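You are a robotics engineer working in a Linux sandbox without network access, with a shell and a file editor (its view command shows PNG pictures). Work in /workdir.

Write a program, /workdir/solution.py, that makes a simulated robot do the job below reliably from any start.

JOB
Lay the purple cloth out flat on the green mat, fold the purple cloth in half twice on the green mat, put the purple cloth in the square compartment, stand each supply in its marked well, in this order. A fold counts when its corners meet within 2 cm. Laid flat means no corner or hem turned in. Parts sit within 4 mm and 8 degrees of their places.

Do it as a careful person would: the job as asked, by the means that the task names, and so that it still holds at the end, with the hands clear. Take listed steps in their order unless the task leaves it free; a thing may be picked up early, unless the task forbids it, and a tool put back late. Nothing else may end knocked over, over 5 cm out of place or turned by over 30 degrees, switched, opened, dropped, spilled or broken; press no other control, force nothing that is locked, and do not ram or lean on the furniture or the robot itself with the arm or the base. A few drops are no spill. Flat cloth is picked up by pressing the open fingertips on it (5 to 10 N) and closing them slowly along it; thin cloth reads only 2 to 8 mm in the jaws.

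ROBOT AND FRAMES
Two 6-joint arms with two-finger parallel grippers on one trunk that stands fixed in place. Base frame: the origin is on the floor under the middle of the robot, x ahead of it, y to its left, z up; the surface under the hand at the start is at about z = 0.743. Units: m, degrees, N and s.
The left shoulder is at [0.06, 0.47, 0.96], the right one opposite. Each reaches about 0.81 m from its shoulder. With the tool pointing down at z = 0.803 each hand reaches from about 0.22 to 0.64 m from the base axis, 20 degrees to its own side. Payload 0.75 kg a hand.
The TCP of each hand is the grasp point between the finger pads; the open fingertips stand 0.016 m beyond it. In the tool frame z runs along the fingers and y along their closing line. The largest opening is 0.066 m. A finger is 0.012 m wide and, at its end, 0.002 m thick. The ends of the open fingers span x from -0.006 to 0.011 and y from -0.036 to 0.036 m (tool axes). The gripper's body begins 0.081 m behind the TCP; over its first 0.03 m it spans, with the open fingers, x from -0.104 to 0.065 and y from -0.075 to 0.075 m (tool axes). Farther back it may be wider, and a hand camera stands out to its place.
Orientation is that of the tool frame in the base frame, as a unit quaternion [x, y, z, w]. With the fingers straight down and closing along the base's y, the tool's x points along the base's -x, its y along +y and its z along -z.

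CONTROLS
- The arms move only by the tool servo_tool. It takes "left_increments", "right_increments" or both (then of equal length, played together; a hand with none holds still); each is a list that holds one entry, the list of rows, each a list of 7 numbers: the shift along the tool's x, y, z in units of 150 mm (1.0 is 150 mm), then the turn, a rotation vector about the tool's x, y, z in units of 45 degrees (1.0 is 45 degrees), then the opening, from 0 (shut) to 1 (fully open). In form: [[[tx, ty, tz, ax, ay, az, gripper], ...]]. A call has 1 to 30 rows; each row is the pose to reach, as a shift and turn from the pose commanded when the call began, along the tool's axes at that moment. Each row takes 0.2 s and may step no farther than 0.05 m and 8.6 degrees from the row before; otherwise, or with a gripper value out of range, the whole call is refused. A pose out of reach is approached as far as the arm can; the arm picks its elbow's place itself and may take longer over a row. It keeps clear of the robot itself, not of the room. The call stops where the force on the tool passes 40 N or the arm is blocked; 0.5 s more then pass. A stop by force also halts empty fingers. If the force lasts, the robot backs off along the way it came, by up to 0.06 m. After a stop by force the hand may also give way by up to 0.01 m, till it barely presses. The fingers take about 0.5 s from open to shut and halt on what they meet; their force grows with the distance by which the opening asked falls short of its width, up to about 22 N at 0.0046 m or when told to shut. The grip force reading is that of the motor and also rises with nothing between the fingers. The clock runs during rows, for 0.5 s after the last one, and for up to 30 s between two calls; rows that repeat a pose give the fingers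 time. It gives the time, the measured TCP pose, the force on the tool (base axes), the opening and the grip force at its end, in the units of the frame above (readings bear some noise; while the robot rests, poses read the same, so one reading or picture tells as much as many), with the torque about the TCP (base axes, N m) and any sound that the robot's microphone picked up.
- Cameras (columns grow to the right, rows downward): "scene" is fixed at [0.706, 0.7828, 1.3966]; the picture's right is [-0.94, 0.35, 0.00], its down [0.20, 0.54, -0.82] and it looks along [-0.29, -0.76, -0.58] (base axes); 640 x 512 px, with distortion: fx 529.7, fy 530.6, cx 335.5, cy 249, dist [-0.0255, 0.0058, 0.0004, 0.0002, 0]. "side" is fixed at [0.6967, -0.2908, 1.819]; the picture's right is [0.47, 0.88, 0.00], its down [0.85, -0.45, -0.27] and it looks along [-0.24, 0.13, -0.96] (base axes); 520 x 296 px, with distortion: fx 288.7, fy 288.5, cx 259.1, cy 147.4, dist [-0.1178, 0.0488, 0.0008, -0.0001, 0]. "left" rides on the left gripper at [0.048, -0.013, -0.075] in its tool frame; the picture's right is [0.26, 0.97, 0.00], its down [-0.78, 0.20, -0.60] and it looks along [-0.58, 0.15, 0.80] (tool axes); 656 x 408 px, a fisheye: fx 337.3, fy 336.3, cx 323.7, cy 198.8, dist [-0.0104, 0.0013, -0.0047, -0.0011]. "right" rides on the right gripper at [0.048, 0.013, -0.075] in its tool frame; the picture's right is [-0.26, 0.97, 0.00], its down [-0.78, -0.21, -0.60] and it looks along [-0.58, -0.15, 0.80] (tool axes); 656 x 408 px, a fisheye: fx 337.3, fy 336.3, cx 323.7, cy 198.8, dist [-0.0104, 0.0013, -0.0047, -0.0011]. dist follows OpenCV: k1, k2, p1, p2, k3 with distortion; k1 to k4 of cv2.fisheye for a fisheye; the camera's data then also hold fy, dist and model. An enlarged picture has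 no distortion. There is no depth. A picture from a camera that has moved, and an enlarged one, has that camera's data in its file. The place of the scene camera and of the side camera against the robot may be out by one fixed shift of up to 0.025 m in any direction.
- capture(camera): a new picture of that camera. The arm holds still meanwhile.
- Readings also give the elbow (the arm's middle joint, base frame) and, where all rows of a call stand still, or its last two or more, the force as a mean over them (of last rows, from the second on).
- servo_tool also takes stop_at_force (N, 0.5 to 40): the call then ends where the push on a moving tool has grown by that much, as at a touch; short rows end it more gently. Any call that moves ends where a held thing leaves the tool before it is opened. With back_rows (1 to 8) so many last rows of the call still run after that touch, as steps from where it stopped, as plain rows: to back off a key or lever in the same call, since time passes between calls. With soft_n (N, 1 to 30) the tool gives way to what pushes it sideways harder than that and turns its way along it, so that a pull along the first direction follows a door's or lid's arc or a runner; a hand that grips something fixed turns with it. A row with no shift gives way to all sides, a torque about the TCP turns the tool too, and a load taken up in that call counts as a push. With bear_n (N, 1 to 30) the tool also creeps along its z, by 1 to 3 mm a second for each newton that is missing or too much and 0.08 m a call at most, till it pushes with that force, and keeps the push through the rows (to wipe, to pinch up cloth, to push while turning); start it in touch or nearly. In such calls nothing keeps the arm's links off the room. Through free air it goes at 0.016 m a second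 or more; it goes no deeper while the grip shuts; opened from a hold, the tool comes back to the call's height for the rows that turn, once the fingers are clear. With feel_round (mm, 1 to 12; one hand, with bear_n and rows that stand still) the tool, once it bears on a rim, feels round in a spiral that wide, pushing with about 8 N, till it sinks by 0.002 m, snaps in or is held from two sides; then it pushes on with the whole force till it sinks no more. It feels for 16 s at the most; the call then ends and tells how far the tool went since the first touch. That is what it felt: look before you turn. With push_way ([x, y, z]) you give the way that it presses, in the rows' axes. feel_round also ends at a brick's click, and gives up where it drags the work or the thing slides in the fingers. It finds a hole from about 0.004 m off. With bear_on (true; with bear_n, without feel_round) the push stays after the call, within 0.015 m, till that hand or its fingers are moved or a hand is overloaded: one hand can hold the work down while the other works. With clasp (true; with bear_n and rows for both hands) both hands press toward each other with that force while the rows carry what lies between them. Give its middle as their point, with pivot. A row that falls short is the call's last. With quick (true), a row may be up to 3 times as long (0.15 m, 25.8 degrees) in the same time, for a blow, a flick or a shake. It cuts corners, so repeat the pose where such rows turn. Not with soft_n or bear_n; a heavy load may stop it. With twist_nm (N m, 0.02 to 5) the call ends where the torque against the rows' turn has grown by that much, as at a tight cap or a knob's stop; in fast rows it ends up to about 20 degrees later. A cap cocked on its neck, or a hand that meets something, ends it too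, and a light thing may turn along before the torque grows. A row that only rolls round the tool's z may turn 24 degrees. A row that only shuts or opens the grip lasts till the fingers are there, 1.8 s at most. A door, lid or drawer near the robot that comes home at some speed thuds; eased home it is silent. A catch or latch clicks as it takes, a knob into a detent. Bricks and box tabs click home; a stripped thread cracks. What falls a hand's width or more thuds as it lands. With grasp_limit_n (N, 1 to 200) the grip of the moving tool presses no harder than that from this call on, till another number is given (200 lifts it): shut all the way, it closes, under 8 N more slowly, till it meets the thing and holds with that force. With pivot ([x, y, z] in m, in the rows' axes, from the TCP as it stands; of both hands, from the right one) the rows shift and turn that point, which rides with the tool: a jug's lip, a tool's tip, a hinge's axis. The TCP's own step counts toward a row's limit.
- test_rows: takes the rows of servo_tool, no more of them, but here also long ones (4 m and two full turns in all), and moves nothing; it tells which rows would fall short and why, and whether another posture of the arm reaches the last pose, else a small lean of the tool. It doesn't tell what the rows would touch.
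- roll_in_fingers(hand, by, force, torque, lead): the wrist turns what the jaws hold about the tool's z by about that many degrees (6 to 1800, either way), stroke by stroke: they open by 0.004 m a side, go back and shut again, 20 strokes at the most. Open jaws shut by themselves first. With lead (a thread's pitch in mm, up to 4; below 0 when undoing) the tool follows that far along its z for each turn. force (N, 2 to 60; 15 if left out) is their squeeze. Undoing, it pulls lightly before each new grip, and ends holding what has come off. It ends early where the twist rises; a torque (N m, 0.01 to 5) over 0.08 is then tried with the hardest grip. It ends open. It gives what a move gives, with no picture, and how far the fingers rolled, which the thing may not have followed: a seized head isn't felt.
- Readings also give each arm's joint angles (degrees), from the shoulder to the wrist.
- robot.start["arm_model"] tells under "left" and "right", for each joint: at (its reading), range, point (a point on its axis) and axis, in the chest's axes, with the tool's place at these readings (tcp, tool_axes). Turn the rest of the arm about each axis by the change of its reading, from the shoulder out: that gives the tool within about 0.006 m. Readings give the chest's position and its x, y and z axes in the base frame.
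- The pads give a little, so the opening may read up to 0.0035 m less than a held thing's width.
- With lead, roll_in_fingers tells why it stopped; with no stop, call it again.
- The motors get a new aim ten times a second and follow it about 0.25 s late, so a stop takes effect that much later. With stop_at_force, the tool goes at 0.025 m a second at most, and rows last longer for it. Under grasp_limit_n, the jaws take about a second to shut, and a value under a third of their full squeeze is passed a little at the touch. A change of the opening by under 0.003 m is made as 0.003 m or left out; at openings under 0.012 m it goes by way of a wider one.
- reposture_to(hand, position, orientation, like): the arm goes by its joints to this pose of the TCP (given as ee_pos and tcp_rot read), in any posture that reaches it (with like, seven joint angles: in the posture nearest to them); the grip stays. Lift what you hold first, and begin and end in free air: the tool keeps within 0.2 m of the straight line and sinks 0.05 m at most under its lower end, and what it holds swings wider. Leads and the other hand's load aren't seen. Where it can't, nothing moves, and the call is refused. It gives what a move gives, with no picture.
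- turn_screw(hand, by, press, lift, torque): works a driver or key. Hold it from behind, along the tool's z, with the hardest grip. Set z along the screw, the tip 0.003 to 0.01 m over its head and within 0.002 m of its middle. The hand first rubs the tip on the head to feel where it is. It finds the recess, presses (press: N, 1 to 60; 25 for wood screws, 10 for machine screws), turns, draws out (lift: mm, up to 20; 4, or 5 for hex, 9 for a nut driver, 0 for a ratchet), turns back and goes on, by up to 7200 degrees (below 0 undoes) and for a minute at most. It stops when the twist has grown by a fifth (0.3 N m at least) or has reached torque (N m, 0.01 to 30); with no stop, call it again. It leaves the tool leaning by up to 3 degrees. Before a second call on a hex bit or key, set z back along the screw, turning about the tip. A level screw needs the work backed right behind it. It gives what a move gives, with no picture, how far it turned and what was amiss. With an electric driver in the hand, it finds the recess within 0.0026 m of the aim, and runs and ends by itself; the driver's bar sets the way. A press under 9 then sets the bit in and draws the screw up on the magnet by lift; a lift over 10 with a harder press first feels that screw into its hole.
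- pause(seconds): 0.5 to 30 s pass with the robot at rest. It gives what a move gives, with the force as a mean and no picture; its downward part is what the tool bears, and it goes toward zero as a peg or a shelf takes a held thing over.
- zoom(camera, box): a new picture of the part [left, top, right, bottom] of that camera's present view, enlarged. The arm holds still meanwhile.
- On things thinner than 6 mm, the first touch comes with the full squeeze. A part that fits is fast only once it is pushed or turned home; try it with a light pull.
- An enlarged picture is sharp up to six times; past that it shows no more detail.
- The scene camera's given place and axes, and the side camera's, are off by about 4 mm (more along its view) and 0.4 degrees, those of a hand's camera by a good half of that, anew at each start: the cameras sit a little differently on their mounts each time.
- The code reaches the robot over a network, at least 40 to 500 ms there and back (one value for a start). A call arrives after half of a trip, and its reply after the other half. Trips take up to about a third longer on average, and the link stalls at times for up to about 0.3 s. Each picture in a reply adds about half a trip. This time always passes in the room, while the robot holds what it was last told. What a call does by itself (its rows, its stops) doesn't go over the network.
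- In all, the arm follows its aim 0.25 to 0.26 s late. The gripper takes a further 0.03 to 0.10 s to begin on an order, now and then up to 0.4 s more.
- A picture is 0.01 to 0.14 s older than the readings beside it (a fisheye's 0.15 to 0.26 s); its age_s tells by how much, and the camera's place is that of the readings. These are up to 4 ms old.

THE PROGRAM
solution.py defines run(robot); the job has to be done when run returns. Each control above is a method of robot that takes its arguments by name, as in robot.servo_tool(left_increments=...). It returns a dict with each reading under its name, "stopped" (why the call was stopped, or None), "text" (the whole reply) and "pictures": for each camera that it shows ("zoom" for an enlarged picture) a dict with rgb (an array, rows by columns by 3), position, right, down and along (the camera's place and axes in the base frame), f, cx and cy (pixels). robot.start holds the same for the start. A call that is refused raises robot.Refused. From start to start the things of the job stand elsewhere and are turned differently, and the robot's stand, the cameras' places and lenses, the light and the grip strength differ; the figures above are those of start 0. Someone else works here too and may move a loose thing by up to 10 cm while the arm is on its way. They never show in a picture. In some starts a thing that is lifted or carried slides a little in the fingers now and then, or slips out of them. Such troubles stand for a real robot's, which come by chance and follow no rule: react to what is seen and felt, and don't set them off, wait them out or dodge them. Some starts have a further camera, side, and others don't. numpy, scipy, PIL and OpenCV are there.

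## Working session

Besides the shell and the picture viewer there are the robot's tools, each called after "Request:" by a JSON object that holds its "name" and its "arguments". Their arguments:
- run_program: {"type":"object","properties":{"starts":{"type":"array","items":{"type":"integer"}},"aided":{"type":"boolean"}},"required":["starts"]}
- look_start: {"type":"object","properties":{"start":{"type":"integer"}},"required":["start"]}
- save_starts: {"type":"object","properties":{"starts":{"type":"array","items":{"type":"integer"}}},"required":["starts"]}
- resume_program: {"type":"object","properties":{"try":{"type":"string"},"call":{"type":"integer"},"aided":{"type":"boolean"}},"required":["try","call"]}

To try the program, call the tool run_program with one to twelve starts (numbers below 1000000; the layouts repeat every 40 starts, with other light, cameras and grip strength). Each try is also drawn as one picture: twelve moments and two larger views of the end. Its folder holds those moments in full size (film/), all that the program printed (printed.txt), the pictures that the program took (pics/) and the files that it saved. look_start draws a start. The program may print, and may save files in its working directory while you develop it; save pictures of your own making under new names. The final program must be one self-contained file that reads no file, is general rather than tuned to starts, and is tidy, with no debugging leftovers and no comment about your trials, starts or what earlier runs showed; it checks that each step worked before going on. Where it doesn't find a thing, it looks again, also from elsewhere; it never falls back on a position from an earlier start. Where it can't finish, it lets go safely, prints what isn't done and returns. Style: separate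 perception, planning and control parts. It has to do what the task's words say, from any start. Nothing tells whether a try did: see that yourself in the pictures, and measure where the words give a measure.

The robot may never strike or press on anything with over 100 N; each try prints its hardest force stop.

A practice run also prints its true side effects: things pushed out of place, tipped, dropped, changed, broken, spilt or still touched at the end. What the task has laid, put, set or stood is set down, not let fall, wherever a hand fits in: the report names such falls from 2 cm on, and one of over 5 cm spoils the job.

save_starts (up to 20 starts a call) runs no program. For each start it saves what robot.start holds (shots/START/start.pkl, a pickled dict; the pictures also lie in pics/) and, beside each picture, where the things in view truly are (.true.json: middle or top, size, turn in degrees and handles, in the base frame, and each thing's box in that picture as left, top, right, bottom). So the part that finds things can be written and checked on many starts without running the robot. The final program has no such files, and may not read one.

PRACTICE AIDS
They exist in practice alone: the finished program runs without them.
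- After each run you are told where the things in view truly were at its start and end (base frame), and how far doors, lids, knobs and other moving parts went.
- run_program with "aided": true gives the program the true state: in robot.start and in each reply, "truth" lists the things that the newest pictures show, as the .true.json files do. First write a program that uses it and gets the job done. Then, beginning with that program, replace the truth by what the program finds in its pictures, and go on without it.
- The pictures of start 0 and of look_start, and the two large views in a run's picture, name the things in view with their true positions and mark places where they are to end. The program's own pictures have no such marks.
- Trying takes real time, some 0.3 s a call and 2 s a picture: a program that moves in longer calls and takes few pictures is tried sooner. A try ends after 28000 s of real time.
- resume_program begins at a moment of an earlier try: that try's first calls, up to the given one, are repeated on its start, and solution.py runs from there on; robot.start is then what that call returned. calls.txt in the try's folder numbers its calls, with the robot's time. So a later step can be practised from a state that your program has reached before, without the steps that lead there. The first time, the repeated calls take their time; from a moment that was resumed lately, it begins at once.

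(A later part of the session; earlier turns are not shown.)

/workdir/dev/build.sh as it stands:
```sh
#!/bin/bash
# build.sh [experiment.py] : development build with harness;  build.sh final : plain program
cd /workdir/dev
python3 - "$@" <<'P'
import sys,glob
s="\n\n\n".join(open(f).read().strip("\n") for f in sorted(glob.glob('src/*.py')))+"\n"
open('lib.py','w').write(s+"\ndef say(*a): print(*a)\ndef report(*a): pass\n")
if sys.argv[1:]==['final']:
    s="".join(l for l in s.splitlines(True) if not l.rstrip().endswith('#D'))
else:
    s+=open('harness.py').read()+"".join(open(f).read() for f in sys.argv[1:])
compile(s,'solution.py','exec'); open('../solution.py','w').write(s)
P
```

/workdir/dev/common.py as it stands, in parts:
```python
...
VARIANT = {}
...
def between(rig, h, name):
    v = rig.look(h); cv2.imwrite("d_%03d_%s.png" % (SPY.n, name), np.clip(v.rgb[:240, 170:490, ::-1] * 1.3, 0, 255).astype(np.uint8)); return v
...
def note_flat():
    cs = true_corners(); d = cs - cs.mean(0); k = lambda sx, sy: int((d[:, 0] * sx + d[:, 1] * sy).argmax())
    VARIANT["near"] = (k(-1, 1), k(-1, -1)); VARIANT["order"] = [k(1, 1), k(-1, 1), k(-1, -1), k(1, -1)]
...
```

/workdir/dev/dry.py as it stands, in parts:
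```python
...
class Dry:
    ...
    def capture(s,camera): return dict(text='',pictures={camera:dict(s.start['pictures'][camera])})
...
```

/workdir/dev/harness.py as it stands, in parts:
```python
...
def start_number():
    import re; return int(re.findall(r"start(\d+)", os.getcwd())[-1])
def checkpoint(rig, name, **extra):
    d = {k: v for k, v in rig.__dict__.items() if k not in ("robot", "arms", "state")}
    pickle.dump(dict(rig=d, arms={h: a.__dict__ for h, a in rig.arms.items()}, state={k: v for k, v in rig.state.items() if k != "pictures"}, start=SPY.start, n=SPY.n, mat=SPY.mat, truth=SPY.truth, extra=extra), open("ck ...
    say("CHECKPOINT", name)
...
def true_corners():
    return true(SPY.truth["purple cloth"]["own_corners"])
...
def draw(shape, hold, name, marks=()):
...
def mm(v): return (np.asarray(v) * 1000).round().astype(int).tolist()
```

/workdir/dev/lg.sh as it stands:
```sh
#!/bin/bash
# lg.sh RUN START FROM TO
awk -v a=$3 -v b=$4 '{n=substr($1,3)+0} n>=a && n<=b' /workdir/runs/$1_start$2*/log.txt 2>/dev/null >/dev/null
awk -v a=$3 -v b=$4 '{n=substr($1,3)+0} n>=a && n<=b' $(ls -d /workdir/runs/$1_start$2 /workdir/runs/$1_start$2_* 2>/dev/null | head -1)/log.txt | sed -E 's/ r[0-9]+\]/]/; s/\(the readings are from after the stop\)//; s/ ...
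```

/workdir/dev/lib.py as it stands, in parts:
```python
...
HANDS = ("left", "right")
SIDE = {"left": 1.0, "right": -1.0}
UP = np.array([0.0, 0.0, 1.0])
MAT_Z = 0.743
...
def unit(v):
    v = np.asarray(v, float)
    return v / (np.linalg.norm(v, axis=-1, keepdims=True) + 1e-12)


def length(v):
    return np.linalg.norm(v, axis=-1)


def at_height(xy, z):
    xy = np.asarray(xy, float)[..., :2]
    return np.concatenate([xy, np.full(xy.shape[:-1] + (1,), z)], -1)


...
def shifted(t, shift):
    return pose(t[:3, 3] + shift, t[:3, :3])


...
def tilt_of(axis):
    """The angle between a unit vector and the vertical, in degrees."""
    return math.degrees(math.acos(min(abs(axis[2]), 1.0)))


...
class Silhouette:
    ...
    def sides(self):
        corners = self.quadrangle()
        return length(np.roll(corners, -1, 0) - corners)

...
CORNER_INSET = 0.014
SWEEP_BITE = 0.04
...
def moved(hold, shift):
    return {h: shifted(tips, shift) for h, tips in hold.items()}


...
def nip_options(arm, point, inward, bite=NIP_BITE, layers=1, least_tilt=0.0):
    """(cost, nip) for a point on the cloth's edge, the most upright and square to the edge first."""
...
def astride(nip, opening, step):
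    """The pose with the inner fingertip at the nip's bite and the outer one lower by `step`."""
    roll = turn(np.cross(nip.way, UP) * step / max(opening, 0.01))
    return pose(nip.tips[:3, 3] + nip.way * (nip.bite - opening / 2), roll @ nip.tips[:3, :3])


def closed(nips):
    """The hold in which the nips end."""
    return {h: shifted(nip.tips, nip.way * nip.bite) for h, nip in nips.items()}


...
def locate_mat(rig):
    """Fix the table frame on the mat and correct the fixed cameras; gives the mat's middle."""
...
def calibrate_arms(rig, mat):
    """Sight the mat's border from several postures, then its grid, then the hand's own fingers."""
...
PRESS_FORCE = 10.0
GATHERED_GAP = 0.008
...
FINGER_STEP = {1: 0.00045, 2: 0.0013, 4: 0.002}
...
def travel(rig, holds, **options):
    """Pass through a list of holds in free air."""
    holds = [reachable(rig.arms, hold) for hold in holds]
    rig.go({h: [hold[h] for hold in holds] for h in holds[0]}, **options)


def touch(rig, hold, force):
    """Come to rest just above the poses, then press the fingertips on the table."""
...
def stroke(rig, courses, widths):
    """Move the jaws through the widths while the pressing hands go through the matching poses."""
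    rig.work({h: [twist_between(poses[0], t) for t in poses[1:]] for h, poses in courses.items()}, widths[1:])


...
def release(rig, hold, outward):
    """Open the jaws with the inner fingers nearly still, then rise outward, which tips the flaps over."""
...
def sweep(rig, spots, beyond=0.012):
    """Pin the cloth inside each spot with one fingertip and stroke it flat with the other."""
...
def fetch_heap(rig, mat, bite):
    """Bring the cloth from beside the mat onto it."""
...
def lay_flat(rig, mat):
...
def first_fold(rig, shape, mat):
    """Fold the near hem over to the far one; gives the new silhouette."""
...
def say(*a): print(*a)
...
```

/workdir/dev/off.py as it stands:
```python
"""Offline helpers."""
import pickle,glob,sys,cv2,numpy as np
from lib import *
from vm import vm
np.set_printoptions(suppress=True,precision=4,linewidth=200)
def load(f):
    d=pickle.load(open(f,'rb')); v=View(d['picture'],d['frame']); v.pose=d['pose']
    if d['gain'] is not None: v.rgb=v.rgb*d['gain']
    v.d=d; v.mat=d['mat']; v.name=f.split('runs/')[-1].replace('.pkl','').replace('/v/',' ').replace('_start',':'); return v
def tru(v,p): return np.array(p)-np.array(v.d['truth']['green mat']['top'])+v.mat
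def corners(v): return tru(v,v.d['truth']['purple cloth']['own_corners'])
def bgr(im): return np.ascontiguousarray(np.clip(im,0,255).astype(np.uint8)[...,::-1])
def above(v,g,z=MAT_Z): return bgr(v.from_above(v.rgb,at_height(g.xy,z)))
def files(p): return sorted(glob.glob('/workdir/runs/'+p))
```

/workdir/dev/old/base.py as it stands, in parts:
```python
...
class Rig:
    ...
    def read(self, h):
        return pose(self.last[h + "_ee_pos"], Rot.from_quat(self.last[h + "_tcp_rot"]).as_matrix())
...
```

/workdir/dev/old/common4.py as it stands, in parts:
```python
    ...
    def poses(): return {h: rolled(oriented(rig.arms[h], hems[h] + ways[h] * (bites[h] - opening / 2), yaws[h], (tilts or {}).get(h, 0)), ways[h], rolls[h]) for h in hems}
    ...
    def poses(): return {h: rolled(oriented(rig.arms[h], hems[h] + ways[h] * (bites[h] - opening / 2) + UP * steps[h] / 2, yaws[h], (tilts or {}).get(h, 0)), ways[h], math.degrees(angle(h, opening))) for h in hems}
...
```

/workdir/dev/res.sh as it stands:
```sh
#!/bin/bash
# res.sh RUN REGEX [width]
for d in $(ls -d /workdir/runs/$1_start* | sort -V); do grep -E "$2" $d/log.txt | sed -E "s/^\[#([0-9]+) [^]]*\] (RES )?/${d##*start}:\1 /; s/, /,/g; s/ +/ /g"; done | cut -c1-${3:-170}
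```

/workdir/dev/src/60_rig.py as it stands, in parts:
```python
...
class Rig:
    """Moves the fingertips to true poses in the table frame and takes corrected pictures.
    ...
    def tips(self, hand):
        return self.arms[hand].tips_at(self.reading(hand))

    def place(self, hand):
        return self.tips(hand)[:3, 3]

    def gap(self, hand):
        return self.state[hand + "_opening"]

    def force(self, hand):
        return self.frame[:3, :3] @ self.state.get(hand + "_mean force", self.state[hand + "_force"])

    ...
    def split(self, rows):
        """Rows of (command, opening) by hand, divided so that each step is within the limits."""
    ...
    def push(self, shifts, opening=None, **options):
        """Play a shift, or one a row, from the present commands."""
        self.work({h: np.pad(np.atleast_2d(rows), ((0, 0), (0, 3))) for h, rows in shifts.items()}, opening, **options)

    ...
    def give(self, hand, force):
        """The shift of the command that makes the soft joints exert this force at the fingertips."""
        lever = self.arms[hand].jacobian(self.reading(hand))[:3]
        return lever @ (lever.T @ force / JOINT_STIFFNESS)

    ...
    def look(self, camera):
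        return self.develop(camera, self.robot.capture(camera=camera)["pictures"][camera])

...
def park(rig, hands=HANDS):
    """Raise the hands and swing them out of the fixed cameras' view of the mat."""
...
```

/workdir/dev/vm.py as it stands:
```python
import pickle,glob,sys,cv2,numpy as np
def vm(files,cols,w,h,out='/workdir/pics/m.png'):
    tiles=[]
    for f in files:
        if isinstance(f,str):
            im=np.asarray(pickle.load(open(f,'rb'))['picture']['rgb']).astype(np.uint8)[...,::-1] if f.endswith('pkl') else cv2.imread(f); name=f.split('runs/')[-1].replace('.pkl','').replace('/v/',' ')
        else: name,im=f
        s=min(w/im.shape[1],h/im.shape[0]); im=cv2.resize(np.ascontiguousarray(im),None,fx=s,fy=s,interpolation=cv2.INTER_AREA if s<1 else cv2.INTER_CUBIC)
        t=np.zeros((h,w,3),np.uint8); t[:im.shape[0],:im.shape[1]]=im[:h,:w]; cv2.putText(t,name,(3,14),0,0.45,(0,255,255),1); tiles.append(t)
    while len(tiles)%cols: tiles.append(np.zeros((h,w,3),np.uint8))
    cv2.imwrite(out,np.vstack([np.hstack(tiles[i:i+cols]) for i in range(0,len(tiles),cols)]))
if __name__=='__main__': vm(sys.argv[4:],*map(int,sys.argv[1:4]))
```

```bash
cd /workdir/dev; python3 - <<'P'
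import pickle,glob,numpy as np
np.set_printoptions(suppress=True,precision=2,linewidth=200)
for f in sorted(glob.glob('/workdir/runs/029_start*/ck_F*.pkl'))+sorted(glob.glob('/workdir/runs/03*/ck_F1.pkl')):
    c=pickle.load(open(f,'rb')); t=c['truth']; z=np.array(t['purple cloth']['own_corners'])[:,2]-t['green mat']['top'][2]
    print(f[14:],np.sort(z)*1000)
print(t['purple cloth']); print(t['green mat'])
P
./lg.sh 029 5 208 260 200 | grep -E "force|edge|nipped"
```

```text
029_start0/ck_F1.pkl [ 1.  4.  5. 11.]
029_start0/ck_F2.pkl [2. 3. 3. 7.]
029_start1/ck_F1.pkl [ 1.  1.  3. 11.]
029_start10/ck_F1.pkl [1. 2. 2. 6.]
029_start13/ck_F1.pkl [1. 3. 6. 9.]
029_start15/ck_F1.pkl [ 1.  1.  4. 10.]
029_start15/ck_F2.pkl [1. 4. 4. 9.]
029_start2/ck_F1.pkl [ 2.  7.  8. 10.]
029_start2/ck_F2.pkl [1. 3. 6. 6.]
029_start4/ck_F1.pkl [ 1.  1.  7. 17.]
029_start4/ck_F2.pkl [ 1.  1.  8. 15.]
029_start5/ck_F1.pkl [ 1.  2.  3. 11.]
029_start5/ck_F2.pkl [ 2.  3.  3. 12.]
029_start6/ck_F1.pkl [1. 3. 3. 5.]
029_start8/ck_F1.pkl [1. 1. 2. 8.]
029_start8/ck_F2.pkl [1. 1. 5. 6.]
029_start9/ck_F1.pkl [ 1.  5.  8. 21.]
029_start9/ck_F2.pkl [1. 1. 3. 7.]
030_start10/ck_F1.pkl [1. 1. 5. 6.]
031_start13/ck_F1.pkl [1. 1. 1. 7.]
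{'name': 'purple cloth', 'centre': [0.471, -0.031, 0.746], 'corners': [[0.623, 0.069, 0.75], [0.474, 0.156, 0.744], [0.325, -0.148, 0.744], [0.478, -0.212, 0.744]], 'top_z': 0.758, 'own_corners': [[0.465, -0.215, 0.744], [0.478, -0.212, 0.744], [0.623, 0.069, 0.75], [0.609, 0.087, 0.744]], 'lies_open': 0.5}
{'name': 'green mat', 'top': [0.525, -0.04, 0.743], 'size': [0.43, 0.39], 'yaw': -90.0}
[#209 345s]   edge left -10
[#210 345s]   edge right 0
[#213 350s]   first force [array([ 0.7, -2.1,  6.6]), array([ 0.6, -0.7, 11.1])]
[#215 352s]   force {'l': [0.5, -2.0, 5.3], 'r': [1.6, -0.1, 1.2]} [array([ 1.1, -1.8,  8.1]), array([ 0.6,  0.1, 10.6])] level [2.4, 2.4]
[#219 358s] RES nipped [('l', 0.0, 27, 38), ('r', 1.9, 21, 0, [[8, -2, 0], [23, -20, -25]])]
[#227 373s]   edge left -3
[#228 373s]   edge right -1
[#231 378s]   first force [array([ 0.4, -1.1,  4.8]), array([-0.2,  1.2,  6.9])]
[#233 380s]   force {'l': [3.0, -1.6, 5.0], 'r': [0.2, 1.1, 1.3]} [array([-1.3,  3.6,  7.9]), array([-0.5,  0.4, 11.3])] level [2.8, 2.7]
[#238 387s] RES nipped [('l', 2.2, 27, 38), ('r', 1.9, 21, 0, [[7, -1, 0], [21, -29, -37]])]
[#248 405s]   edge left -7
[#249 405s]   edge right -1
[#251 409s]   first force [array([ 2.3, -5.4,  9. ]), array([ 2.1,  0.5, 10.8])]
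[#253 411s]   force {'l': [1.8, -1.9, 4.8], 'r': [1.1, 1.1, 1.1]} [array([ 1.5, -6. ,  8.4]), array([-2.9, -1.8,  9. ])] level [2.7, 2.6]
[#257 416s] RES nipped [('l', 2.6, 27, 38), ('r', 1.9, 21, 0, [[5, -2, 1], [17, -22, -30]])]
```

```bash
cd /workdir/dev; ./lg.sh 031 13 0 50 220; python3 - <<'P'
from off import *
for f in files('031_start13/v/*'):
    v=load(f); print(v.name, (corners(v)*1000).round().astype(int).tolist(), [(v.d['tips'][h][:3,3]*1000).round().astype(int).tolist() for h in HANDS])
P
```

```text
[#0 129s] RESUME /workdir/runs/029_start13/log.pkl
[#2 131s] CHECKPOINT resumed
[#6 136s]   edge left 0
[#7 136s]   edge right 8
[#10 141s]   first force [array([ 0.2, -1.1, 11.4]), array([ 1.3,  1.6, 12.3])]
[#10 141s]   force {'l': [-0.2, 0.2, 0.7], 'r': [0.4, 0.4, 0.8]} [array([ 0.2, -1.1, 11.4]), array([ 1.3,  1.6, 12.3])] level [1.2, -1.2]
[#11 143s]  ['stopped in row 6 (right hand): the held thing left the tool']
[#14 148s] RES nipped [('l', 1.7, 22, 0), ('r', 2.3, 22, 0)]
[#17 151s] RES look {'l': 7, 'r': 5} [-6, -6] corner err [[-2, 2, 1], [-2, 2, 1]]
[#20 154s] RES look {'l': 1, 'r': 1} [0, 0] corner err [[-1, 1, 1], [-1, 2, 1]]
[#23 157s] RES look {'l': 0, 'r': 1} [-1, -1] corner err [[0, 0, 1], [-2, 1, 1]]
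[#25 159s] RES laid {'l [[-20, -4, 14, 1], [-16, 20, 27, 1]]
[#28 164s] RES released [[13, -11, 24, 1], [8, 12, 1, 1]]
[#31 176s]   first force [array([ 2. , -0.6,  8.1]), array([-0.2, -0.9, 11.2])]
[#31 176s]   force {'l': [0.8, -0.8, 4.1], 'r': [0.6, 0.5, 1.1]} [array([ 2. , -0.6,  8.1]), array([-0.2, -0.9, 11.2])] level [-1.3, -1.3]
[#36 184s] RES swept [[20, -10, 7, 1], [11, 8, 1, 1]]
[#38 184s] RES fold1 [339, 168, 333, 164] [[479, 140], [328, -164], [481, -235], [625, 65]]
[#38 184s] CHECKPOINT F1
[#38 184s] END
031:13 003_scene [[681, -211, 744], [354, -204, 761], [338, 120, 747], [673, 124, 744]] [[355, 510, 1004], [356, -516, 1002]]
031:13 004_side [[681, -211, 744], [354, -204, 761], [338, 120, 747], [673, 124, 744]] [[355, 510, 1004], [356, -516, 1002]]
031:13 006_left [[681, -211, 744], [354, -204, 761], [338, 120, 747], [673, 124, 744]] [[347, 108, 775], [354, -201, 779]]
031:13 007_right [[681, -211, 744], [354, -204, 761], [338, 120, 747], [673, 124, 744]] [[347, 108, 775], [354, -201, 779]]
031:13 016_left [[481, -232, 744], [362, -147, 905], [492, 133, 896], [618, 72, 744]] [[488, 123, 890], [359, -151, 884]]
031:13 017_right [[481, -232, 744], [362, -147, 905], [492, 133, 896], [618, 72, 744]] [[488, 123, 890], [359, -151, 884]]
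031:13 019_left [[481, -232, 744], [418, -180, 852], [545, 100, 839], [618, 72, 744]] [[541, 91, 832], [415, -184, 832]]
031:13 020_right [[481, -232, 744], [418, -180, 852], [545, 100, 839], [618, 72, 744]] [[541, 91, 832], [415, -184, 832]]
031:13 022_left [[481, -232, 744], [449, -196, 805], [579, 86, 793], [618, 72, 744]] [[576, 76, 787], [446, -201, 784]]
031:13 023_right [[481, -232, 744], [449, -196, 805], [579, 86, 793], [618, 72, 744]] [[576, 76, 787], [446, -201, 784]]
031:13 037_scene [[474, -233, 744], [487, -230, 744], [632, 51, 750], [618, 69, 744]] [[352, 511, 999], [358, -516, 1000]]
031:13 038_side [[474, -233, 744], [487, -230, 744], [632, 51, 750], [618, 69, 744]] [[352, 511, 999], [358, -516, 1000]]
```

```bash
cd /workdir/dev; cat > e23.py <<'P'
DEADLINE = 2300
_nip_edge = nip_edge
RNG = None
def nip_edge(rig, nips, shape):
    FINGER_STEP[1] = float(RNG.choice([0.0005, 0.001, 0.0015, 0.002])); VARIANT["step"] = FINGER_STEP[1]
    return _nip_edge(rig, nips, shape)
def nipped(rig, nips):
    say("RES nipped", VARIANT["step"] * 1000, [(h[0], round(rig.gap(h) * 1000, 1), mm(n.bite), round(tilt_of(n.tips[:3, 2]))) for h, n in nips.items()])
def trial(rig, mat):
    rig.robot.capture(camera=rig.fixed[-1]); cs = true_corners(); order = cs[:, 1].argsort()
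    pairs = {"right": order[:2], "left": order[2:]}
    run = unit(at_height(cs[order[2:]].mean(0) - cs[order[:2]].mean(0), 0.0)); crease = np.cross(UP, run)
    nips, steps, rel = {}, {}, {}
    for h in HANDS:
        pairs[h] = sorted(pairs[h], key=lambda k: k in VARIANT["near"])
        c, inward = cs[pairs[h]], -SIDE[h] * run
        point = at_height(inward * (c @ inward).min() + crease * ((c @ crease).max() + CORNER_INSET), MAT_Z)
        options = nip_options(rig.arms[h], point, inward, float(RNG.choice([0.02, 0.023])), 2)
        if options and length(c[0] - c[1]) < 0.045: nips[h], steps[h] = options[0][1], float(RNG.choice([0.0013, 0.002, 0.0027, 0.0034, 0.0042]))
    local = lambda h: mm((true_corners()[pairs[h]] - closed(nips)[h][:3, 3]) @ np.array([crease, nips[h].way, UP]).T)
    before = {h: local(h) for h in nips}
    widths = np.linspace(0.031, GATHERED_GAP, 7)
    courses = {h: [astride(nip, w, steps[h] * min(1, w / 0.018)) for w in widths] for h, nip in nips.items()}
    hover = {h: poses[0] for h, poses in courses.items()}
    travel(rig, [moved(hover, UP * 0.09), moved(hover, UP * 0.012)], opening=widths[0], rest=True)
    touch(rig, hover, PRESS_FORCE)
    info = {h: (round(rig.force(h)[2]), round((rig.place(h)[2] - MAT_Z) * 1000, 1), round(abs(rig.tips(h)[2, 1]) * 31, 1)) for h in nips}
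    if VARIANT["count"] < 2: [rig.look(h) for h in nips]
    stroke(rig, courses, widths)
    rig.push({h: [nip.way * 0.003 + rig.give(h, UP * PRESS_FORCE * ease) for ease in (0.3, 0.5, 0.7, 1.0)] for h, nip in nips.items()}, [GATHERED_GAP, 0.0])
    hold = closed(nips); back = {h: shifted(t, UP * 0.007) for h, t in hold.items()}
    travel(rig, [back], pace=0.02)
    for h in nips: between(rig, h, "nip" + h)
    for h in nips: say("RES TRIAL", dict(k=VARIANT["count"], h=h[0], step=steps[h] * 1000, tilt=round(tilt_of(nips[h].tips[:3, 2])), info=info[h], gap=round(rig.gap(h) * 1000, 1), before=before[h], after=local(h)))
    release(rig, back, {h: -nips[h].way for h in hold})
    sweep(rig, [(at_height(n.tips[:3, 3], MAT_Z + 0.001), n.way, SWEEP_BITE) for n in nips.values()])
def experiment(robot):
    global RNG, FLAP
    n = start_number(); RNG = np.random.default_rng(n)
    rig = Rig(robot); park(rig); SPY.mat = mat = locate_mat(rig); calibrate_arms(rig, mat); park(rig); checkpoint(rig, "cal"); say("RES cams", rig.fixed)
    for bite in (0.022, 0.03, 0.038, 0.03):
        if fetch_heap(rig, mat, bite): break
    shape = lay_flat(rig, mat); note_flat(); checkpoint(rig, "flat")
    FLAP = 0.021
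    shape = first_fold(rig, shape, mat); draw(shape, {}, "F1"); checkpoint(rig, "F1"); say("RES fold1", mm(shape.sides()))
    for VARIANT["count"] in range(8): trial(rig, mat)
P
./build.sh common.py e23.py && python3 dry.py 1 12
```

```text
[#177 234s r8]   force {} [] level []
[#178 234s r8]   first force []
[#178 234s r8]   force {} [] level []
[#179 234s r8]   first force []
[#179 234s r8]   force {} [] level []
[#180 234s r8]   first force []
[#180 234s r8]   force {} [] level []
[#181 234s r8]   first force []
[#181 234s r8]   force {} [] level []
[#182 234s r8]   first force []
[#182 234s r8]   force {} [] level []
[#182 234s r8] END
```

```bash
cd /workdir/dev; cat > /tmp/t.py <<'P'
def experiment(robot):
    global RNG, true_corners
    RNG = np.random.default_rng(0)
    rig = Rig(robot); park(rig); SPY.mat = mat = locate_mat(rig); calibrate_arms(rig, mat); park(rig)
    true_corners = lambda: np.array([[0.465, -0.215, 0.744], [0.478, -0.212, 0.744], [0.623, 0.069, 0.75], [0.609, 0.087, 0.744]]); VARIANT["near"] = (1, 2)
    for VARIANT["count"] in range(2): trial(rig, mat)
P
./build.sh common.py e23.py /tmp/t.py && python3 dry.py 1 12; ./build.sh common.py e23.py
```

```text
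[#14 15s r0]   force {'l': [-20.9, 15.5, -44.5], 'r': [-17.6, -12.0, -29.2]} [array([0. , 0.1, 0.1]), array([-0.6, -0.5,  0.4])] level [-6.3, 2.8]
[#21 19s r1] RES TRIAL {'k': 0, 'h': 'l', 'step': 3.4, 'tilt': 20, 'info': (0, np.float64(-44.5), np.float64(3.4)), 'gap': 2.0, 'before': [[-14, -23, 1], [-35, -13, 7]], 'after': [[-14, -23, 1], [-35,
[#21 19s r1] RES TRIAL {'k': 0, 'h': 'r', 'step': 2.0, 'tilt': 0, 'info': (0, np.float64(-29.2), np.float64(1.5)), 'gap': 2.0, 'before': [[-14, -23, 1], [-24, -15, 1]], 'after': [[-14, -23, 1], [-24, 
[#25 24s r1]   first force [array([0. , 0.1, 0.1]), array([-0.6, -0.5,  0.4])]
[#29 28s r1]   force {'l': [-15.1, 11.7, -33.8], 'r': [-13.0, -9.2, -25.8]} [array([0. , 0.1, 0.1]), array([-0.6, -0.5,  0.4])] level [0.9, -1.8]
[#34 38s r1]   first force [array([0. , 0.1, 0.1]), array([-0.6, -0.5,  0.4])]
[#38 41s r1]   force {'l': [-20.9, 14.8, -43.7], 'r': [-17.3, -11.7, -29.2]} [array([0. , 0.1, 0.1]), array([-0.6, -0.5,  0.4])] level [-2.3, 1.4]
[#45 46s r1] RES TRIAL {'k': 1, 'h': 'l', 'step': 1.3, 'tilt': 20, 'info': (0, np.float64(-43.7), np.float64(1.3)), 'gap': 2.0, 'before': [[-14, -20, 1], [-35, -10, 7]], 'after': [[-14, -20, 1], [-35,
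[#45 46s r1] RES TRIAL {'k': 1, 'h': 'r', 'step': 1.3, 'tilt': 0, 'info': (0, np.float64(-29.2), np.float64(0.8)), 'gap': 2.0, 'before': [[-14, -20, 1], [-24, -12, 1]], 'after': [[-14, -20, 1], [-24, 
[#49 51s r1]   first force [array([0. , 0.1, 0.1]), array([-0.6, -0.5,  0.4])]
[#53 54s r1]   force {'l': [-15.1, 11.7, -33.8], 'r': [-13.1, -9.2, -25.9]} [array([0. , 0.1, 0.1]), array([-0.6, -0.5,  0.4])] level [0.9, -1.8]
[#55 60s r1] END
```

Request:
{"name": "run_program", "arguments": {"starts": [41,42,44,45,46,47,50,51,52,53,54,56], "aided": true}}

```text
start 41: the program ran to its end; ended at 122 s after 84 calls; force stops 1, the hardest at 40 N; side effects: kit crepe is still touched; picture: runs/032_start41/film.png
truly, at the start (base frame, m): purple cloth middle [0.511, 0.307, 0.759], its own corners [[0.429, 0.35, 0.741], [0.479, 0.272, 0.741], [0.472, 0.205, 0.741], [0.633, 0.333, 0.743]], 22% lying open; green mat top [0.425, -0.04, 0.743], turned -90.0 degrees; square compartment top [0.452, -0.395, 0.745], turned -90.0 degrees; small foam ball middle [0.295, 0.341, 0.762], turned 97.0 degrees; small glue pot middle [0.466, 0.414, 0.761], turned -123.0 degrees; blue pin tube middle [0.356, 0.336, 0.764], turned 62.0 degrees; red ribbon roll middle [0.268, 0.268, 0.755], turned 174.0 degrees; gold thread bobbin middle [0.28, 0.205, 0.76], turned 173.0 degrees; wooden kit case middle [0.41, -0.395, 0.752], turned -90.0 degrees
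truly, at the end (base frame, m): purple cloth middle [0.355, -0.027, 0.746], its own corners [[0.294, -0.261, 0.744], [0.484, -0.061, 0.752], [0.315, 0.204, 0.741], [0.505, -0.004, 0.744]], 53% lying open; green mat top [0.425, -0.04, 0.743], turned -90.0 degrees; square compartment top [0.452, -0.395, 0.745], turned -90.0 degrees; small foam ball middle [0.295, 0.341, 0.762], turned 97.0 degrees; small glue pot middle [0.466, 0.414, 0.761], turned -123.0 degrees; blue pin tube middle [0.356, 0.336, 0.764], turned 62.0 degrees; red ribbon roll middle [0.268, 0.268, 0.755], turned 174.0 degrees; gold thread bobbin middle [0.243, 0.203, 0.753], turned 101.0 degrees; wooden kit case middle [0.41, -0.395, 0.752], turned -90.0 degrees
<run_path>.Setback: an arm met an obstacle

start 42: the program ran to its end; ended at 74 s after 47 calls; force stops 1, the hardest at 40 N; side effects: kit crepe is still touched; picture: runs/032_start42/film.png
truly, at the start (base frame, m): purple cloth middle [0.493, 0.319, 0.762], its own corners [[0.431, 0.41, 0.741], [0.456, 0.296, 0.741], [0.454, 0.218, 0.741], [0.588, 0.375, 0.741]], 21% lying open; green mat top [0.425, -0.04, 0.743], turned -90.0 degrees; square compartment top [0.452, -0.395, 0.745], turned -90.0 degrees; small foam ball middle [0.318, 0.416, 0.762], turned -176.0 degrees; small glue pot middle [0.283, 0.287, 0.761], turned -179.0 degrees; blue pin tube middle [0.38, 0.318, 0.764], turned 25.0 degrees; red ribbon roll middle [0.393, 0.389, 0.755], turned -64.0 degrees; gold thread bobbin middle [0.263, 0.233, 0.76], turned 78.0 degrees
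truly, at the end (base frame, m): purple cloth middle [0.447, 0.037, 0.749], its own corners [[0.325, -0.163, 0.746], [0.363, 0.039, 0.744], [0.637, 0.174, 0.766], [0.411, 0.052, 0.744]], 48% lying open; green mat top [0.425, -0.04, 0.743], turned -90.0 degrees; square compartment top [0.452, -0.395, 0.745], turned -90.0 degrees; small foam ball middle [0.318, 0.416, 0.762], turned -176.0 degrees; small glue pot middle [0.283, 0.287, 0.761], turned -179.0 degrees; blue pin tube middle [0.38, 0.318, 0.764], turned 25.0 degrees; red ribbon roll middle [0.393, 0.389, 0.755], turned -64.0 degrees; gold thread bobbin middle [0.263, 0.233, 0.76], turned 78.0 degrees
<run_path>.Setback: an arm met an obstacle

start 44: the program ran to its end; ended at 289 s after 151 calls; force stops 1, the hardest at 40 N; side effects: kit crepe is still touched; picture: runs/032_start44/film.png
truly, at the start (base frame, m): purple cloth middle [0.533, 0.323, 0.762], its own corners [[0.449, 0.377, 0.741], [0.502, 0.286, 0.741], [0.503, 0.214, 0.741], [0.653, 0.369, 0.743]], 21% lying open; green mat top [0.475, -0.04, 0.743], turned -90.0 degrees; square compartment top [0.502, -0.395, 0.745], turned -90.0 degrees; small foam ball middle [0.43, 0.313, 0.762], turned -84.0 degrees; small glue pot middle [0.328, 0.225, 0.761], turned -143.0 degrees; blue pin tube middle [0.412, 0.246, 0.764], turned 143.0 degrees; red ribbon roll middle [0.308, 0.42, 0.755], turned -12.0 degrees; gold thread bobbin middle [0.37, 0.315, 0.76], turned 8.0 degrees
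truly, at the end (base frame, m): purple cloth middle [0.449, 0.0, 0.744], its own corners [[0.307, -0.177, 0.756], [0.281, 0.154, 0.752], [0.606, 0.177, 0.753], [0.621, -0.154, 0.744]], 98% lying open; green mat top [0.475, -0.04, 0.743], turned -90.0 degrees; square compartment top [0.502, -0.395, 0.745], turned -90.0 degrees; small foam ball middle [0.43, 0.313, 0.762], turned -85.0 degrees; small glue pot middle [0.328, 0.225, 0.761], turned -143.0 degrees; blue pin tube middle [0.412, 0.246, 0.764], turned 143.0 degrees; red ribbon roll middle [0.308, 0.42, 0.755], turned -12.0 degrees; gold thread bobbin middle [0.37, 0.315, 0.76], turned 8.0 degrees; wooden kit case middle [0.46, -0.395, 0.752], turned -90.0 degrees
<run_path>.Setback: an arm met an obstacle

start 45: the program ran to its end; ended at 718 s after 481 calls; force stops 1, the hardest at 40 N; side effects: kit crepe is still touched; picture: runs/032_start45/film.png
truly, at the start (base frame, m): purple cloth middle [0.469, 0.286, 0.763], its own corners [[0.389, 0.356, 0.741], [0.44, 0.255, 0.741], [0.431, 0.181, 0.741], [0.537, 0.352, 0.741]], 20% lying open; green mat top [0.375, -0.04, 0.743], turned -90.0 degrees; square compartment top [0.402, -0.395, 0.745], turned -90.0 degrees; small foam ball middle [0.405, 0.425, 0.762], turned 96.0 degrees; small glue pot middle [0.32, 0.236, 0.761], turned -145.0 degrees; blue pin tube middle [0.337, 0.332, 0.764], turned 37.0 degrees; red ribbon roll middle [0.239, 0.245, 0.755], turned -146.0 degrees; gold thread bobbin middle [0.234, 0.366, 0.76], turned 34.0 degrees; wooden kit case middle [0.36, -0.395, 0.752], turned -90.0 degrees
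truly, at the end (base frame, m): purple cloth middle [0.43, -0.007, 0.746], its own corners [[0.445, -0.175, 0.759], [0.563, 0.109, 0.758], [0.556, 0.106, 0.748], [0.443, -0.182, 0.75]], 50% lying open; green mat top [0.375, -0.04, 0.743], turned -90.0 degrees; square compartment top [0.402, -0.395, 0.745], turned -90.0 degrees; small foam ball middle [0.405, 0.425, 0.762], turned 96.0 degrees; small glue pot middle [0.32, 0.236, 0.761], turned -145.0 degrees; blue pin tube middle [0.337, 0.332, 0.764], turned 37.0 degrees; red ribbon roll middle [0.239, 0.245, 0.755], turned -146.0 degrees; gold thread bobbin middle [0.234, 0.366, 0.76], turned 34.0 degrees; wooden kit case middle [0.36, -0.395, 0.752], turned -90.0 degrees
<run_path>.Setback: an arm met an obstacle

start 46: the program ran to its end; ended at 380 s after 238 calls; force stops 1, the hardest at 40 N; side effects: kit crepe is still touched; picture: runs/032_start46/film.png
truly, at the start (base frame, m): purple cloth middle [0.525, 0.302, 0.763], its own corners [[0.456, 0.383, 0.741], [0.485, 0.268, 0.741], [0.479, 0.192, 0.741], [0.649, 0.363, 0.742]], 26% lying open; green mat top [0.425, -0.04, 0.743], turned -90.0 degrees; square compartment top [0.452, -0.395, 0.745], turned -90.0 degrees; small foam ball middle [0.334, 0.355, 0.762], turned 18.0 degrees; small glue pot middle [0.307, 0.287, 0.761], turned 159.0 degrees; blue pin tube middle [0.347, 0.22, 0.764], turned -168.0 degrees; red ribbon roll middle [0.421, 0.46, 0.755], turned 156.0 degrees; gold thread bobbin middle [0.367, 0.291, 0.76], turned -19.0 degrees; wooden kit case middle [0.41, -0.395, 0.752], turned -90.0 degrees
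truly, at the end (base frame, m): purple cloth middle [0.414, -0.031, 0.746], its own corners [[0.424, -0.211, 0.757], [0.418, -0.21, 0.758], [0.551, 0.093, 0.754], [0.552, 0.089, 0.744]], 51% lying open; green mat top [0.425, -0.04, 0.743], turned -90.0 degrees; square compartment top [0.452, -0.395, 0.745], turned -90.0 degrees; small foam ball middle [0.334, 0.355, 0.762], turned 18.0 degrees; small glue pot middle [0.307, 0.287, 0.761], turned 159.0 degrees; blue pin tube middle [0.347, 0.22, 0.764], turned -168.0 degrees; red ribbon roll middle [0.421, 0.46, 0.755], turned 156.0 degrees; gold thread bobbin middle [0.367, 0.291, 0.76], turned -19.0 degrees; wooden kit case middle [0.41, -0.395, 0.752], turned -90.0 degrees
<run_path>.Setback: an arm met an obstacle

start 47: the program ran to its end; ended at 497 s after 310 calls; force stops 0; side effects: none; picture: runs/032_start47/film.png
truly, at the start (base frame, m): purple cloth middle [0.509, 0.316, 0.761], its own corners [[0.458, 0.428, 0.752], [0.447, 0.271, 0.741], [0.455, 0.209, 0.741], [0.58, 0.387, 0.741]], 24% lying open; green mat top [0.425, -0.04, 0.743], turned -90.0 degrees; square compartment top [0.452, -0.395, 0.745], turned -90.0 degrees; small foam ball middle [0.267, 0.352, 0.762], turned 103.0 degrees; small glue pot middle [0.358, 0.309, 0.761], turned -131.0 degrees; blue pin tube middle [0.463, 0.388, 0.764], turned 133.0 degrees; red ribbon roll middle [0.384, 0.431, 0.755], turned -39.0 degrees; gold thread bobbin middle [0.351, 0.228, 0.76], turned -143.0 degrees
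truly, at the end (base frame, m): purple cloth middle [0.455, -0.016, 0.745], its own corners [[0.463, -0.195, 0.746], [0.588, 0.105, 0.744], [0.593, 0.101, 0.758], [0.465, -0.198, 0.754]], 51% lying open; green mat top [0.425, -0.04, 0.743], turned -90.0 degrees; square compartment top [0.452, -0.395, 0.745], turned -90.0 degrees; small foam ball middle [0.267, 0.352, 0.762], turned 103.0 degrees; small glue pot middle [0.358, 0.309, 0.761], turned -131.0 degrees; blue pin tube middle [0.463, 0.388, 0.764], turned 133.0 degrees; red ribbon roll middle [0.384, 0.431, 0.755], turned -39.0 degrees; gold thread bobbin middle [0.351, 0.228, 0.76], turned -143.0 degrees; wooden kit case middle [0.41, -0.395, 0.752], turned -90.0 degrees

start 50: the program ran to its end; ended at 296 s after 209 calls; force stops 1, the hardest at 40 N; side effects: kit crepe is still touched; picture: runs/032_start50/film.png
truly, at the start (base frame, m): purple cloth middle [0.503, 0.325, 0.763], its own corners [[0.413, 0.382, 0.741], [0.476, 0.288, 0.741], [0.489, 0.209, 0.741], [0.575, 0.387, 0.741]], 20% lying open; green mat top [0.425, -0.04, 0.743], turned -90.0 degrees; square compartment top [0.452, -0.395, 0.745], turned -90.0 degrees; small foam ball middle [0.294, 0.489, 0.762], turned -121.0 degrees; small glue pot middle [0.397, 0.433, 0.761], turned 137.0 degrees; blue pin tube middle [0.301, 0.234, 0.764], turned -55.0 degrees; red ribbon roll middle [0.364, 0.298, 0.755], turned 152.0 degrees; gold thread bobbin middle [0.402, 0.219, 0.76], turned 17.0 degrees
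truly, at the end (base frame, m): purple cloth middle [0.439, -0.007, 0.745], its own corners [[0.448, -0.191, 0.748], [0.567, 0.112, 0.749], [0.578, 0.112, 0.751], [0.443, -0.184, 0.744]], 51% lying open; green mat top [0.425, -0.04, 0.743], turned -90.0 degrees; square compartment top [0.452, -0.395, 0.745], turned -90.0 degrees; small foam ball middle [0.294, 0.489, 0.762], turned -121.0 degrees; small glue pot middle [0.397, 0.433, 0.761], turned 137.0 degrees; blue pin tube middle [0.301, 0.234, 0.764], turned -55.0 degrees; red ribbon roll middle [0.364, 0.298, 0.755], turned 152.0 degrees; gold thread bobbin middle [0.402, 0.219, 0.76], turned 17.0 degrees; wooden kit case middle [0.41, -0.395, 0.752], turned -90.0 degrees
<run_path>.Setback: an arm met an obstacle

start 51: the program ran to its end; ended at 330 s after 188 calls; force stops 1, the hardest at 43 N; side effects: kit crepe is still touched; picture: runs/032_start51/film.png
truly, at the start (base frame, m): purple cloth middle [0.594, 0.295, 0.759], its own corners [[0.511, 0.334, 0.741], [0.564, 0.256, 0.741], [0.56, 0.185, 0.741], [0.709, 0.332, 0.744]], 22% lying open; green mat top [0.475, -0.04, 0.743], turned -90.0 degrees; square compartment top [0.502, -0.395, 0.745], turned -90.0 degrees; small foam ball middle [0.413, 0.321, 0.762], turned -142.0 degrees; small glue pot middle [0.337, 0.242, 0.761], turned -37.0 degrees; blue pin tube middle [0.387, 0.401, 0.764], turned -7.0 degrees; red ribbon roll middle [0.402, 0.243, 0.755], turned 101.0 degrees; gold thread bobbin middle [0.311, 0.451, 0.76], turned -41.0 degrees
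truly, at the end (base frame, m): purple cloth middle [0.428, -0.017, 0.746], its own corners [[0.437, -0.197, 0.745], [0.44, -0.197, 0.744], [0.564, 0.099, 0.744], [0.561, 0.099, 0.746]], 50% lying open; green mat top [0.475, -0.04, 0.743], turned -90.0 degrees; square compartment top [0.502, -0.395, 0.745], turned -90.0 degrees; small foam ball middle [0.413, 0.321, 0.762], turned -142.0 degrees; small glue pot middle [0.337, 0.242, 0.761], turned -37.0 degrees; blue pin tube middle [0.387, 0.401, 0.764], turned -7.0 degrees; red ribbon roll middle [0.402, 0.243, 0.755], turned 101.0 degrees; gold thread bobbin middle [0.311, 0.451, 0.76], turned -41.0 degrees; wooden kit case middle [0.46, -0.395, 0.752], turned -90.0 degrees
<run_path>.Setback: an arm met an obstacle

start 52: the program ran to its end; ended at 250 s after 164 calls; force stops 1, the hardest at 40 N; side effects: kit crepe is still touched; picture: runs/032_start52/film.png
truly, at the start (base frame, m): purple cloth middle [0.514, 0.326, 0.765], its own corners [[0.457, 0.427, 0.741], [0.458, 0.29, 0.742], [0.453, 0.227, 0.741], [0.627, 0.386, 0.741]], 21% lying open; green mat top [0.425, -0.04, 0.743], turned -90.0 degrees; square compartment top [0.452, -0.395, 0.745], turned -90.0 degrees; small foam ball middle [0.309, 0.241, 0.762], turned -130.0 degrees; small glue pot middle [0.33, 0.482, 0.761], turned -60.0 degrees; blue pin tube middle [0.34, 0.319, 0.764], turned 73.0 degrees; red ribbon roll middle [0.296, 0.399, 0.755], turned -73.0 degrees; gold thread bobbin middle [0.468, 0.398, 0.76], turned 10.0 degrees
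truly, at the end (base frame, m): purple cloth middle [0.439, 0.0, 0.746], its own corners [[0.45, -0.181, 0.744], [0.457, -0.18, 0.744], [0.575, 0.121, 0.754], [0.559, 0.123, 0.746]], 49% lying open; green mat top [0.425, -0.04, 0.743], turned -90.0 degrees; square compartment top [0.452, -0.395, 0.745], turned -90.0 degrees; small foam ball middle [0.401, 0.263, 0.762], turned -129.0 degrees; small glue pot middle [0.33, 0.482, 0.761], turned -60.0 degrees; blue pin tube middle [0.34, 0.319, 0.764], turned 73.0 degrees; red ribbon roll middle [0.296, 0.399, 0.755], turned -73.0 degrees; gold thread bobbin middle [0.469, 0.398, 0.76], turned 5.0 degrees; wooden kit case middle [0.41, -0.395, 0.752], turned -90.0 degrees
<run_path>.Setback: an arm met an obstacle

start 53: the program ran to its end; ended at 639 s after 357 calls; force stops 0; side effects: none; picture: runs/032_start53/film.png
truly, at the start (base frame, m): purple cloth middle [0.631, 0.321, 0.764], its own corners [[0.537, 0.343, 0.741], [0.603, 0.273, 0.741], [0.602, 0.213, 0.741], [0.624, 0.372, 0.797]], 21% lying open; green mat top [0.525, -0.04, 0.743], turned -90.0 degrees; square compartment top [0.552, -0.395, 0.745], turned -90.0 degrees; small foam ball middle [0.424, 0.265, 0.762], turned -153.0 degrees; small glue pot middle [0.358, 0.413, 0.761], turned -144.0 degrees; blue pin tube middle [0.356, 0.215, 0.764], turned -71.0 degrees; red ribbon roll middle [0.538, 0.43, 0.755], turned 133.0 degrees; gold thread bobbin middle [0.459, 0.326, 0.76], turned -76.0 degrees; wooden kit case middle [0.51, -0.395, 0.752], turned -90.0 degrees
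truly, at the end (base frame, m): purple cloth middle [0.478, -0.036, 0.746], its own corners [[0.495, -0.211, 0.744], [0.604, 0.084, 0.744], [0.618, 0.078, 0.752], [0.494, -0.219, 0.75]], 50% lying open; green mat top [0.525, -0.04, 0.743], turned -90.0 degrees; square compartment top [0.552, -0.395, 0.745], turned -90.0 degrees; small foam ball middle [0.424, 0.265, 0.762], turned -153.0 degrees; small glue pot middle [0.358, 0.413, 0.761], turned -144.0 degrees; blue pin tube middle [0.356, 0.215, 0.764], turned -71.0 degrees; red ribbon roll middle [0.538, 0.43, 0.755], turned 133.0 degrees; gold thread bobbin middle [0.459, 0.326, 0.76], turned -76.0 degrees; wooden kit case middle [0.51, -0.395, 0.752], turned -90.0 degrees

start 54: the program ran to its end; ended at 828 s after 430 calls; force stops 0; side effects: kit crepe is still touched; picture: runs/032_start54/film.png
truly, at the start (base frame, m): purple cloth middle [0.535, 0.339, 0.762], its own corners [[0.461, 0.414, 0.741], [0.474, 0.298, 0.741], [0.497, 0.214, 0.745], [0.599, 0.393, 0.742]], 23% lying open; green mat top [0.425, -0.04, 0.743], turned -90.0 degrees; square compartment top [0.452, -0.395, 0.745], turned -90.0 degrees; small foam ball middle [0.349, 0.399, 0.762], turned -124.0 degrees; small glue pot middle [0.301, 0.244, 0.761], turned -148.0 degrees; blue pin tube middle [0.358, 0.304, 0.764], turned -113.0 degrees; red ribbon roll middle [0.257, 0.307, 0.755], turned -28.0 degrees; gold thread bobbin middle [0.402, 0.229, 0.76], turned 111.0 degrees
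truly, at the end (base frame, m): purple cloth middle [0.421, -0.016, 0.746], its own corners [[0.555, -0.189, 0.758], [0.561, 0.129, 0.753], [0.33, 0.153, 0.752], [0.295, -0.136, 0.753]], 82% lying open; green mat top [0.425, -0.04, 0.743], turned -90.0 degrees; square compartment top [0.452, -0.395, 0.745], turned -90.0 degrees; small foam ball middle [0.349, 0.399, 0.762], turned -124.0 degrees; small glue pot middle [0.301, 0.244, 0.761], turned -148.0 degrees; blue pin tube middle [0.358, 0.304, 0.764], turned -113.0 degrees; red ribbon roll middle [0.257, 0.307, 0.755], turned -28.0 degrees; gold thread bobbin middle [0.402, 0.229, 0.76], turned 111.0 degrees; wooden kit case middle [0.41, -0.395, 0.752], turned -90.0 degrees
TimeoutError: practice time limit

start 56: the program ran to its end; ended at 244 s after 149 calls; force stops 1, the hardest at 42 N; side effects: kit crepe is still touched; picture: runs/032_start56/film.png
truly, at the start (base frame, m): purple cloth middle [0.54, 0.307, 0.763], its own corners [[0.445, 0.352, 0.741], [0.521, 0.269, 0.741], [0.531, 0.2, 0.741], [0.55, 0.385, 0.749]], 18% lying open; green mat top [0.425, -0.04, 0.743], turned -90.0 degrees; square compartment top [0.452, -0.395, 0.745], turned -90.0 degrees; small foam ball middle [0.347, 0.234, 0.762], turned -95.0 degrees; small glue pot middle [0.385, 0.477, 0.761], turned -5.0 degrees; blue pin tube middle [0.361, 0.297, 0.764], turned 30.0 degrees; red ribbon roll middle [0.281, 0.26, 0.755], turned -92.0 degrees; gold thread bobbin middle [0.356, 0.351, 0.76], turned -62.0 degrees; wooden kit case middle [0.41, -0.395, 0.752], turned -90.0 degrees
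truly, at the end (base frame, m): purple cloth middle [0.447, -0.053, 0.745], its own corners [[0.612, -0.225, 0.744], [0.293, -0.206, 0.758], [0.294, 0.115, 0.744], [0.615, 0.105, 0.748]], 96% lying open; green mat top [0.425, -0.04, 0.743], turned -90.0 degrees; square compartment top [0.452, -0.395, 0.745], turned -90.0 degrees; small foam ball middle [0.347, 0.234, 0.762], turned -95.0 degrees; small glue pot middle [0.385, 0.477, 0.761], turned -5.0 degrees; blue pin tube middle [0.361, 0.297, 0.764], turned 30.0 degrees; red ribbon roll middle [0.281, 0.26, 0.755], turned -92.0 degrees; gold thread bobbin middle [0.356, 0.351, 0.76], turned -62.0 degrees; wooden kit case middle [0.41, -0.395, 0.752], turned -90.0 degrees
<run_path>.Setback: an arm met an obstacle
```

```bash
cd /workdir/dev; ./res.sh 032 "cams" 60; python3 - <<'P'
import pickle,glob,numpy as np
for f in sorted(glob.glob('/workdir/runs/032_start*/log.pkl')):
    L=pickle.load(open(f,'rb'))
    n,name,kw,r=L[-1]
    if r.get('stopped'):
        print(f[18:25], open(f[:-3]+'txt').read().split('Traceback')[1].count('x'), [l.split(' in ')[-1].strip() for l in open(f[:-3]+'txt') if l.startswith('  File')][2:-3])
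        for n,name,kw,r in L[-3:]:
            print('   ',n,name,[(h[0],r[h+'_force'],r[h+'_opening']) for h in('left','right') if h+'_increments' in kw], [l for l in r['text'].split('\n') if 'stopped' in l][:1])
P
```

```text
41:20 cams ['scene','side']
42:20 cams ['scene','side']
44:20 cams ['scene','side']
45:21 cams ['scene','side']
46:20 cams ['scene','side']
47:20 cams ['scene','side']
50:20 cams ['scene','side']
51:20 cams ['scene','side']
52:20 cams ['scene','side']
53:20 cams ['scene','side']
54:20 cams ['scene','side']
56:20 cams ['scene','side']
start41 2 ['lay_flat', 'pick_up', 'nip_edge', 'nip_edge', 'touch']
    82 servo_tool [('l', [2.7, 0.8, 9.4], 0.0338), ('r', [-2.2, -1.7, 0.5], 0.0342)] []
    83 servo_tool [('l', [3.6, 2.3, 17.9], 0.0335), ('r', [4.3, 4.8, -0.9], 0.0342)] []
    84 servo_tool [('l', [0.8, 0.2, 8.3], 0.0338), ('r', [5.1, 5.7, 0.4], 0.0342)] ['stopped in row 2 (left hand): the force on the tool passed its limit at 40 N (the readings are from after the stop); the commanded pose is now the measured one']
start42 2 ['lay_flat', 'pick_up', 'nip_edge', 'nip_edge', 'push']
    45 servo_tool [('l', [5.5, -3.0, 11.9], 0.0338)] []
    46 servo_tool [('l', [-14.1, 19.1, 19.7], 0.0113), ('r', [-1.7, -2.0, 7.6], 0.0076)] []
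    47 servo_tool [('l', [-1.2, 0.3, 5.7], 0.0046), ('r', [4.9, 6.9, 0.5], 0.0018)] ['stopped in row 4 (left hand): the force on the tool passed its limit at 40 N (the readings are from after the stop); the commanded pose is now the measured one']
start44 2 ['first_fold', 'pick_up', 'nip_edge', 'nip_edge', 'stroke']
    149 servo_tool [('r', [-1.7, -1.6, 13.9], 0.0299)] []
    150 servo_tool [('l', [-3.0, 3.3, 11.4], 0.0299)] []
    151 servo_tool [('l', [1.1, 0.3, 5.8], 0.0096), ('r', [-1.3, -2.7, 2.7], 0.0083)] ['stopped in row 6 (left hand): the force on the tool passed its limit at 40 N (the readings are from after the stop); the commanded pose is now the measured one']
start45 2 ['trial', 'stroke']
    479 servo_tool [('l', [7.0, -5.0, 8.1], 0.0305), ('r', [1.2, 0.6, 15.4], 0.0312)] []
    480 servo_tool [('l', [7.2, -4.7, 9.0], 0.0305)] []
    481 servo_tool [('l', [-6.0, 3.6, 2.9], 0.0067), ('r', [0.0, 0.5, 4.1], 0.0067)] ['stopped in row 6 (right hand): the force on the tool passed its limit at 40 N (the readings are from after the stop); the commanded pose is now the measured one']
start46 2 ['trial', 'stroke']
    236 capture [] []
    237 capture [] []
    238 servo_tool [('l', [-1.9, 1.4, 8.7], 0.0161), ('r', [1.6, 1.1, 3.5], 0.0143)] ['stopped in row 4 (right hand): the force on the tool passed its limit at 40 N (the readings are from after the stop); the commanded pose is now the measured one']
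start50 2 ['trial', 'travel', 'go']
    207 reposture_to [] []
    208 capture [] []
    209 servo_tool [('l', [-3.3, 1.6, 2.6], 0.0313), ('r', [2.1, 1.8, -0.5], 0.0313)] ['stopped in row 16 (left hand): the force on the tool passed its limit at 40 N (the readings are from after the stop); the commanded pose is now the measured one']
start51 2 ['trial', 'stroke']
    186 servo_tool [('l', [2.6, -2.9, 11.8], 0.0308), ('r', [0.2, -0.2, 8.1], 0.0311)] []
    187 servo_tool [('r', [2.1, 0.1, 14.9], 0.0313)] []
    188 servo_tool [('l', [-4.7, 2.0, 3.0], 0.0048), ('r', [2.6, 2.6, 5.0], 0.0094)] ['stopped in row 6 (right hand): the force on the tool passed its limit at 43 N (the readings are from after the stop); the commanded pose is now the measured one']
start52 2 ['trial', 'stroke']
    162 capture [] []
    163 capture [] []
    164 servo_tool [('l', [0.4, -0.1, 5.4], 0.0076), ('r', [-0.1, 0.1, 5.6], 0.006)] ['stopped in row 6 (right hand): the force on the tool passed its limit at 40 N (the readings are from after the stop); the commanded pose is now the measured one']
start56 2 ['first_fold', 'pick_up', 'nip_edge', 'nip_edge', 'stroke']
    147 servo_tool [('r', [-2.9, -2.8, 14.3], 0.0304)] []
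    148 servo_tool [('l', [-1.6, 0.8, 10.6], 0.0301)] []
    149 servo_tool [('l', [-1.1, 2.4, 1.3], 0.0106), ('r', [2.0, -0.4, 5.5], 0.0102)] ['stopped in row 5 (right hand): the force on the tool passed its limit at 42 N (the readings are from after the stop); the commanded pose is now the measured one']
```

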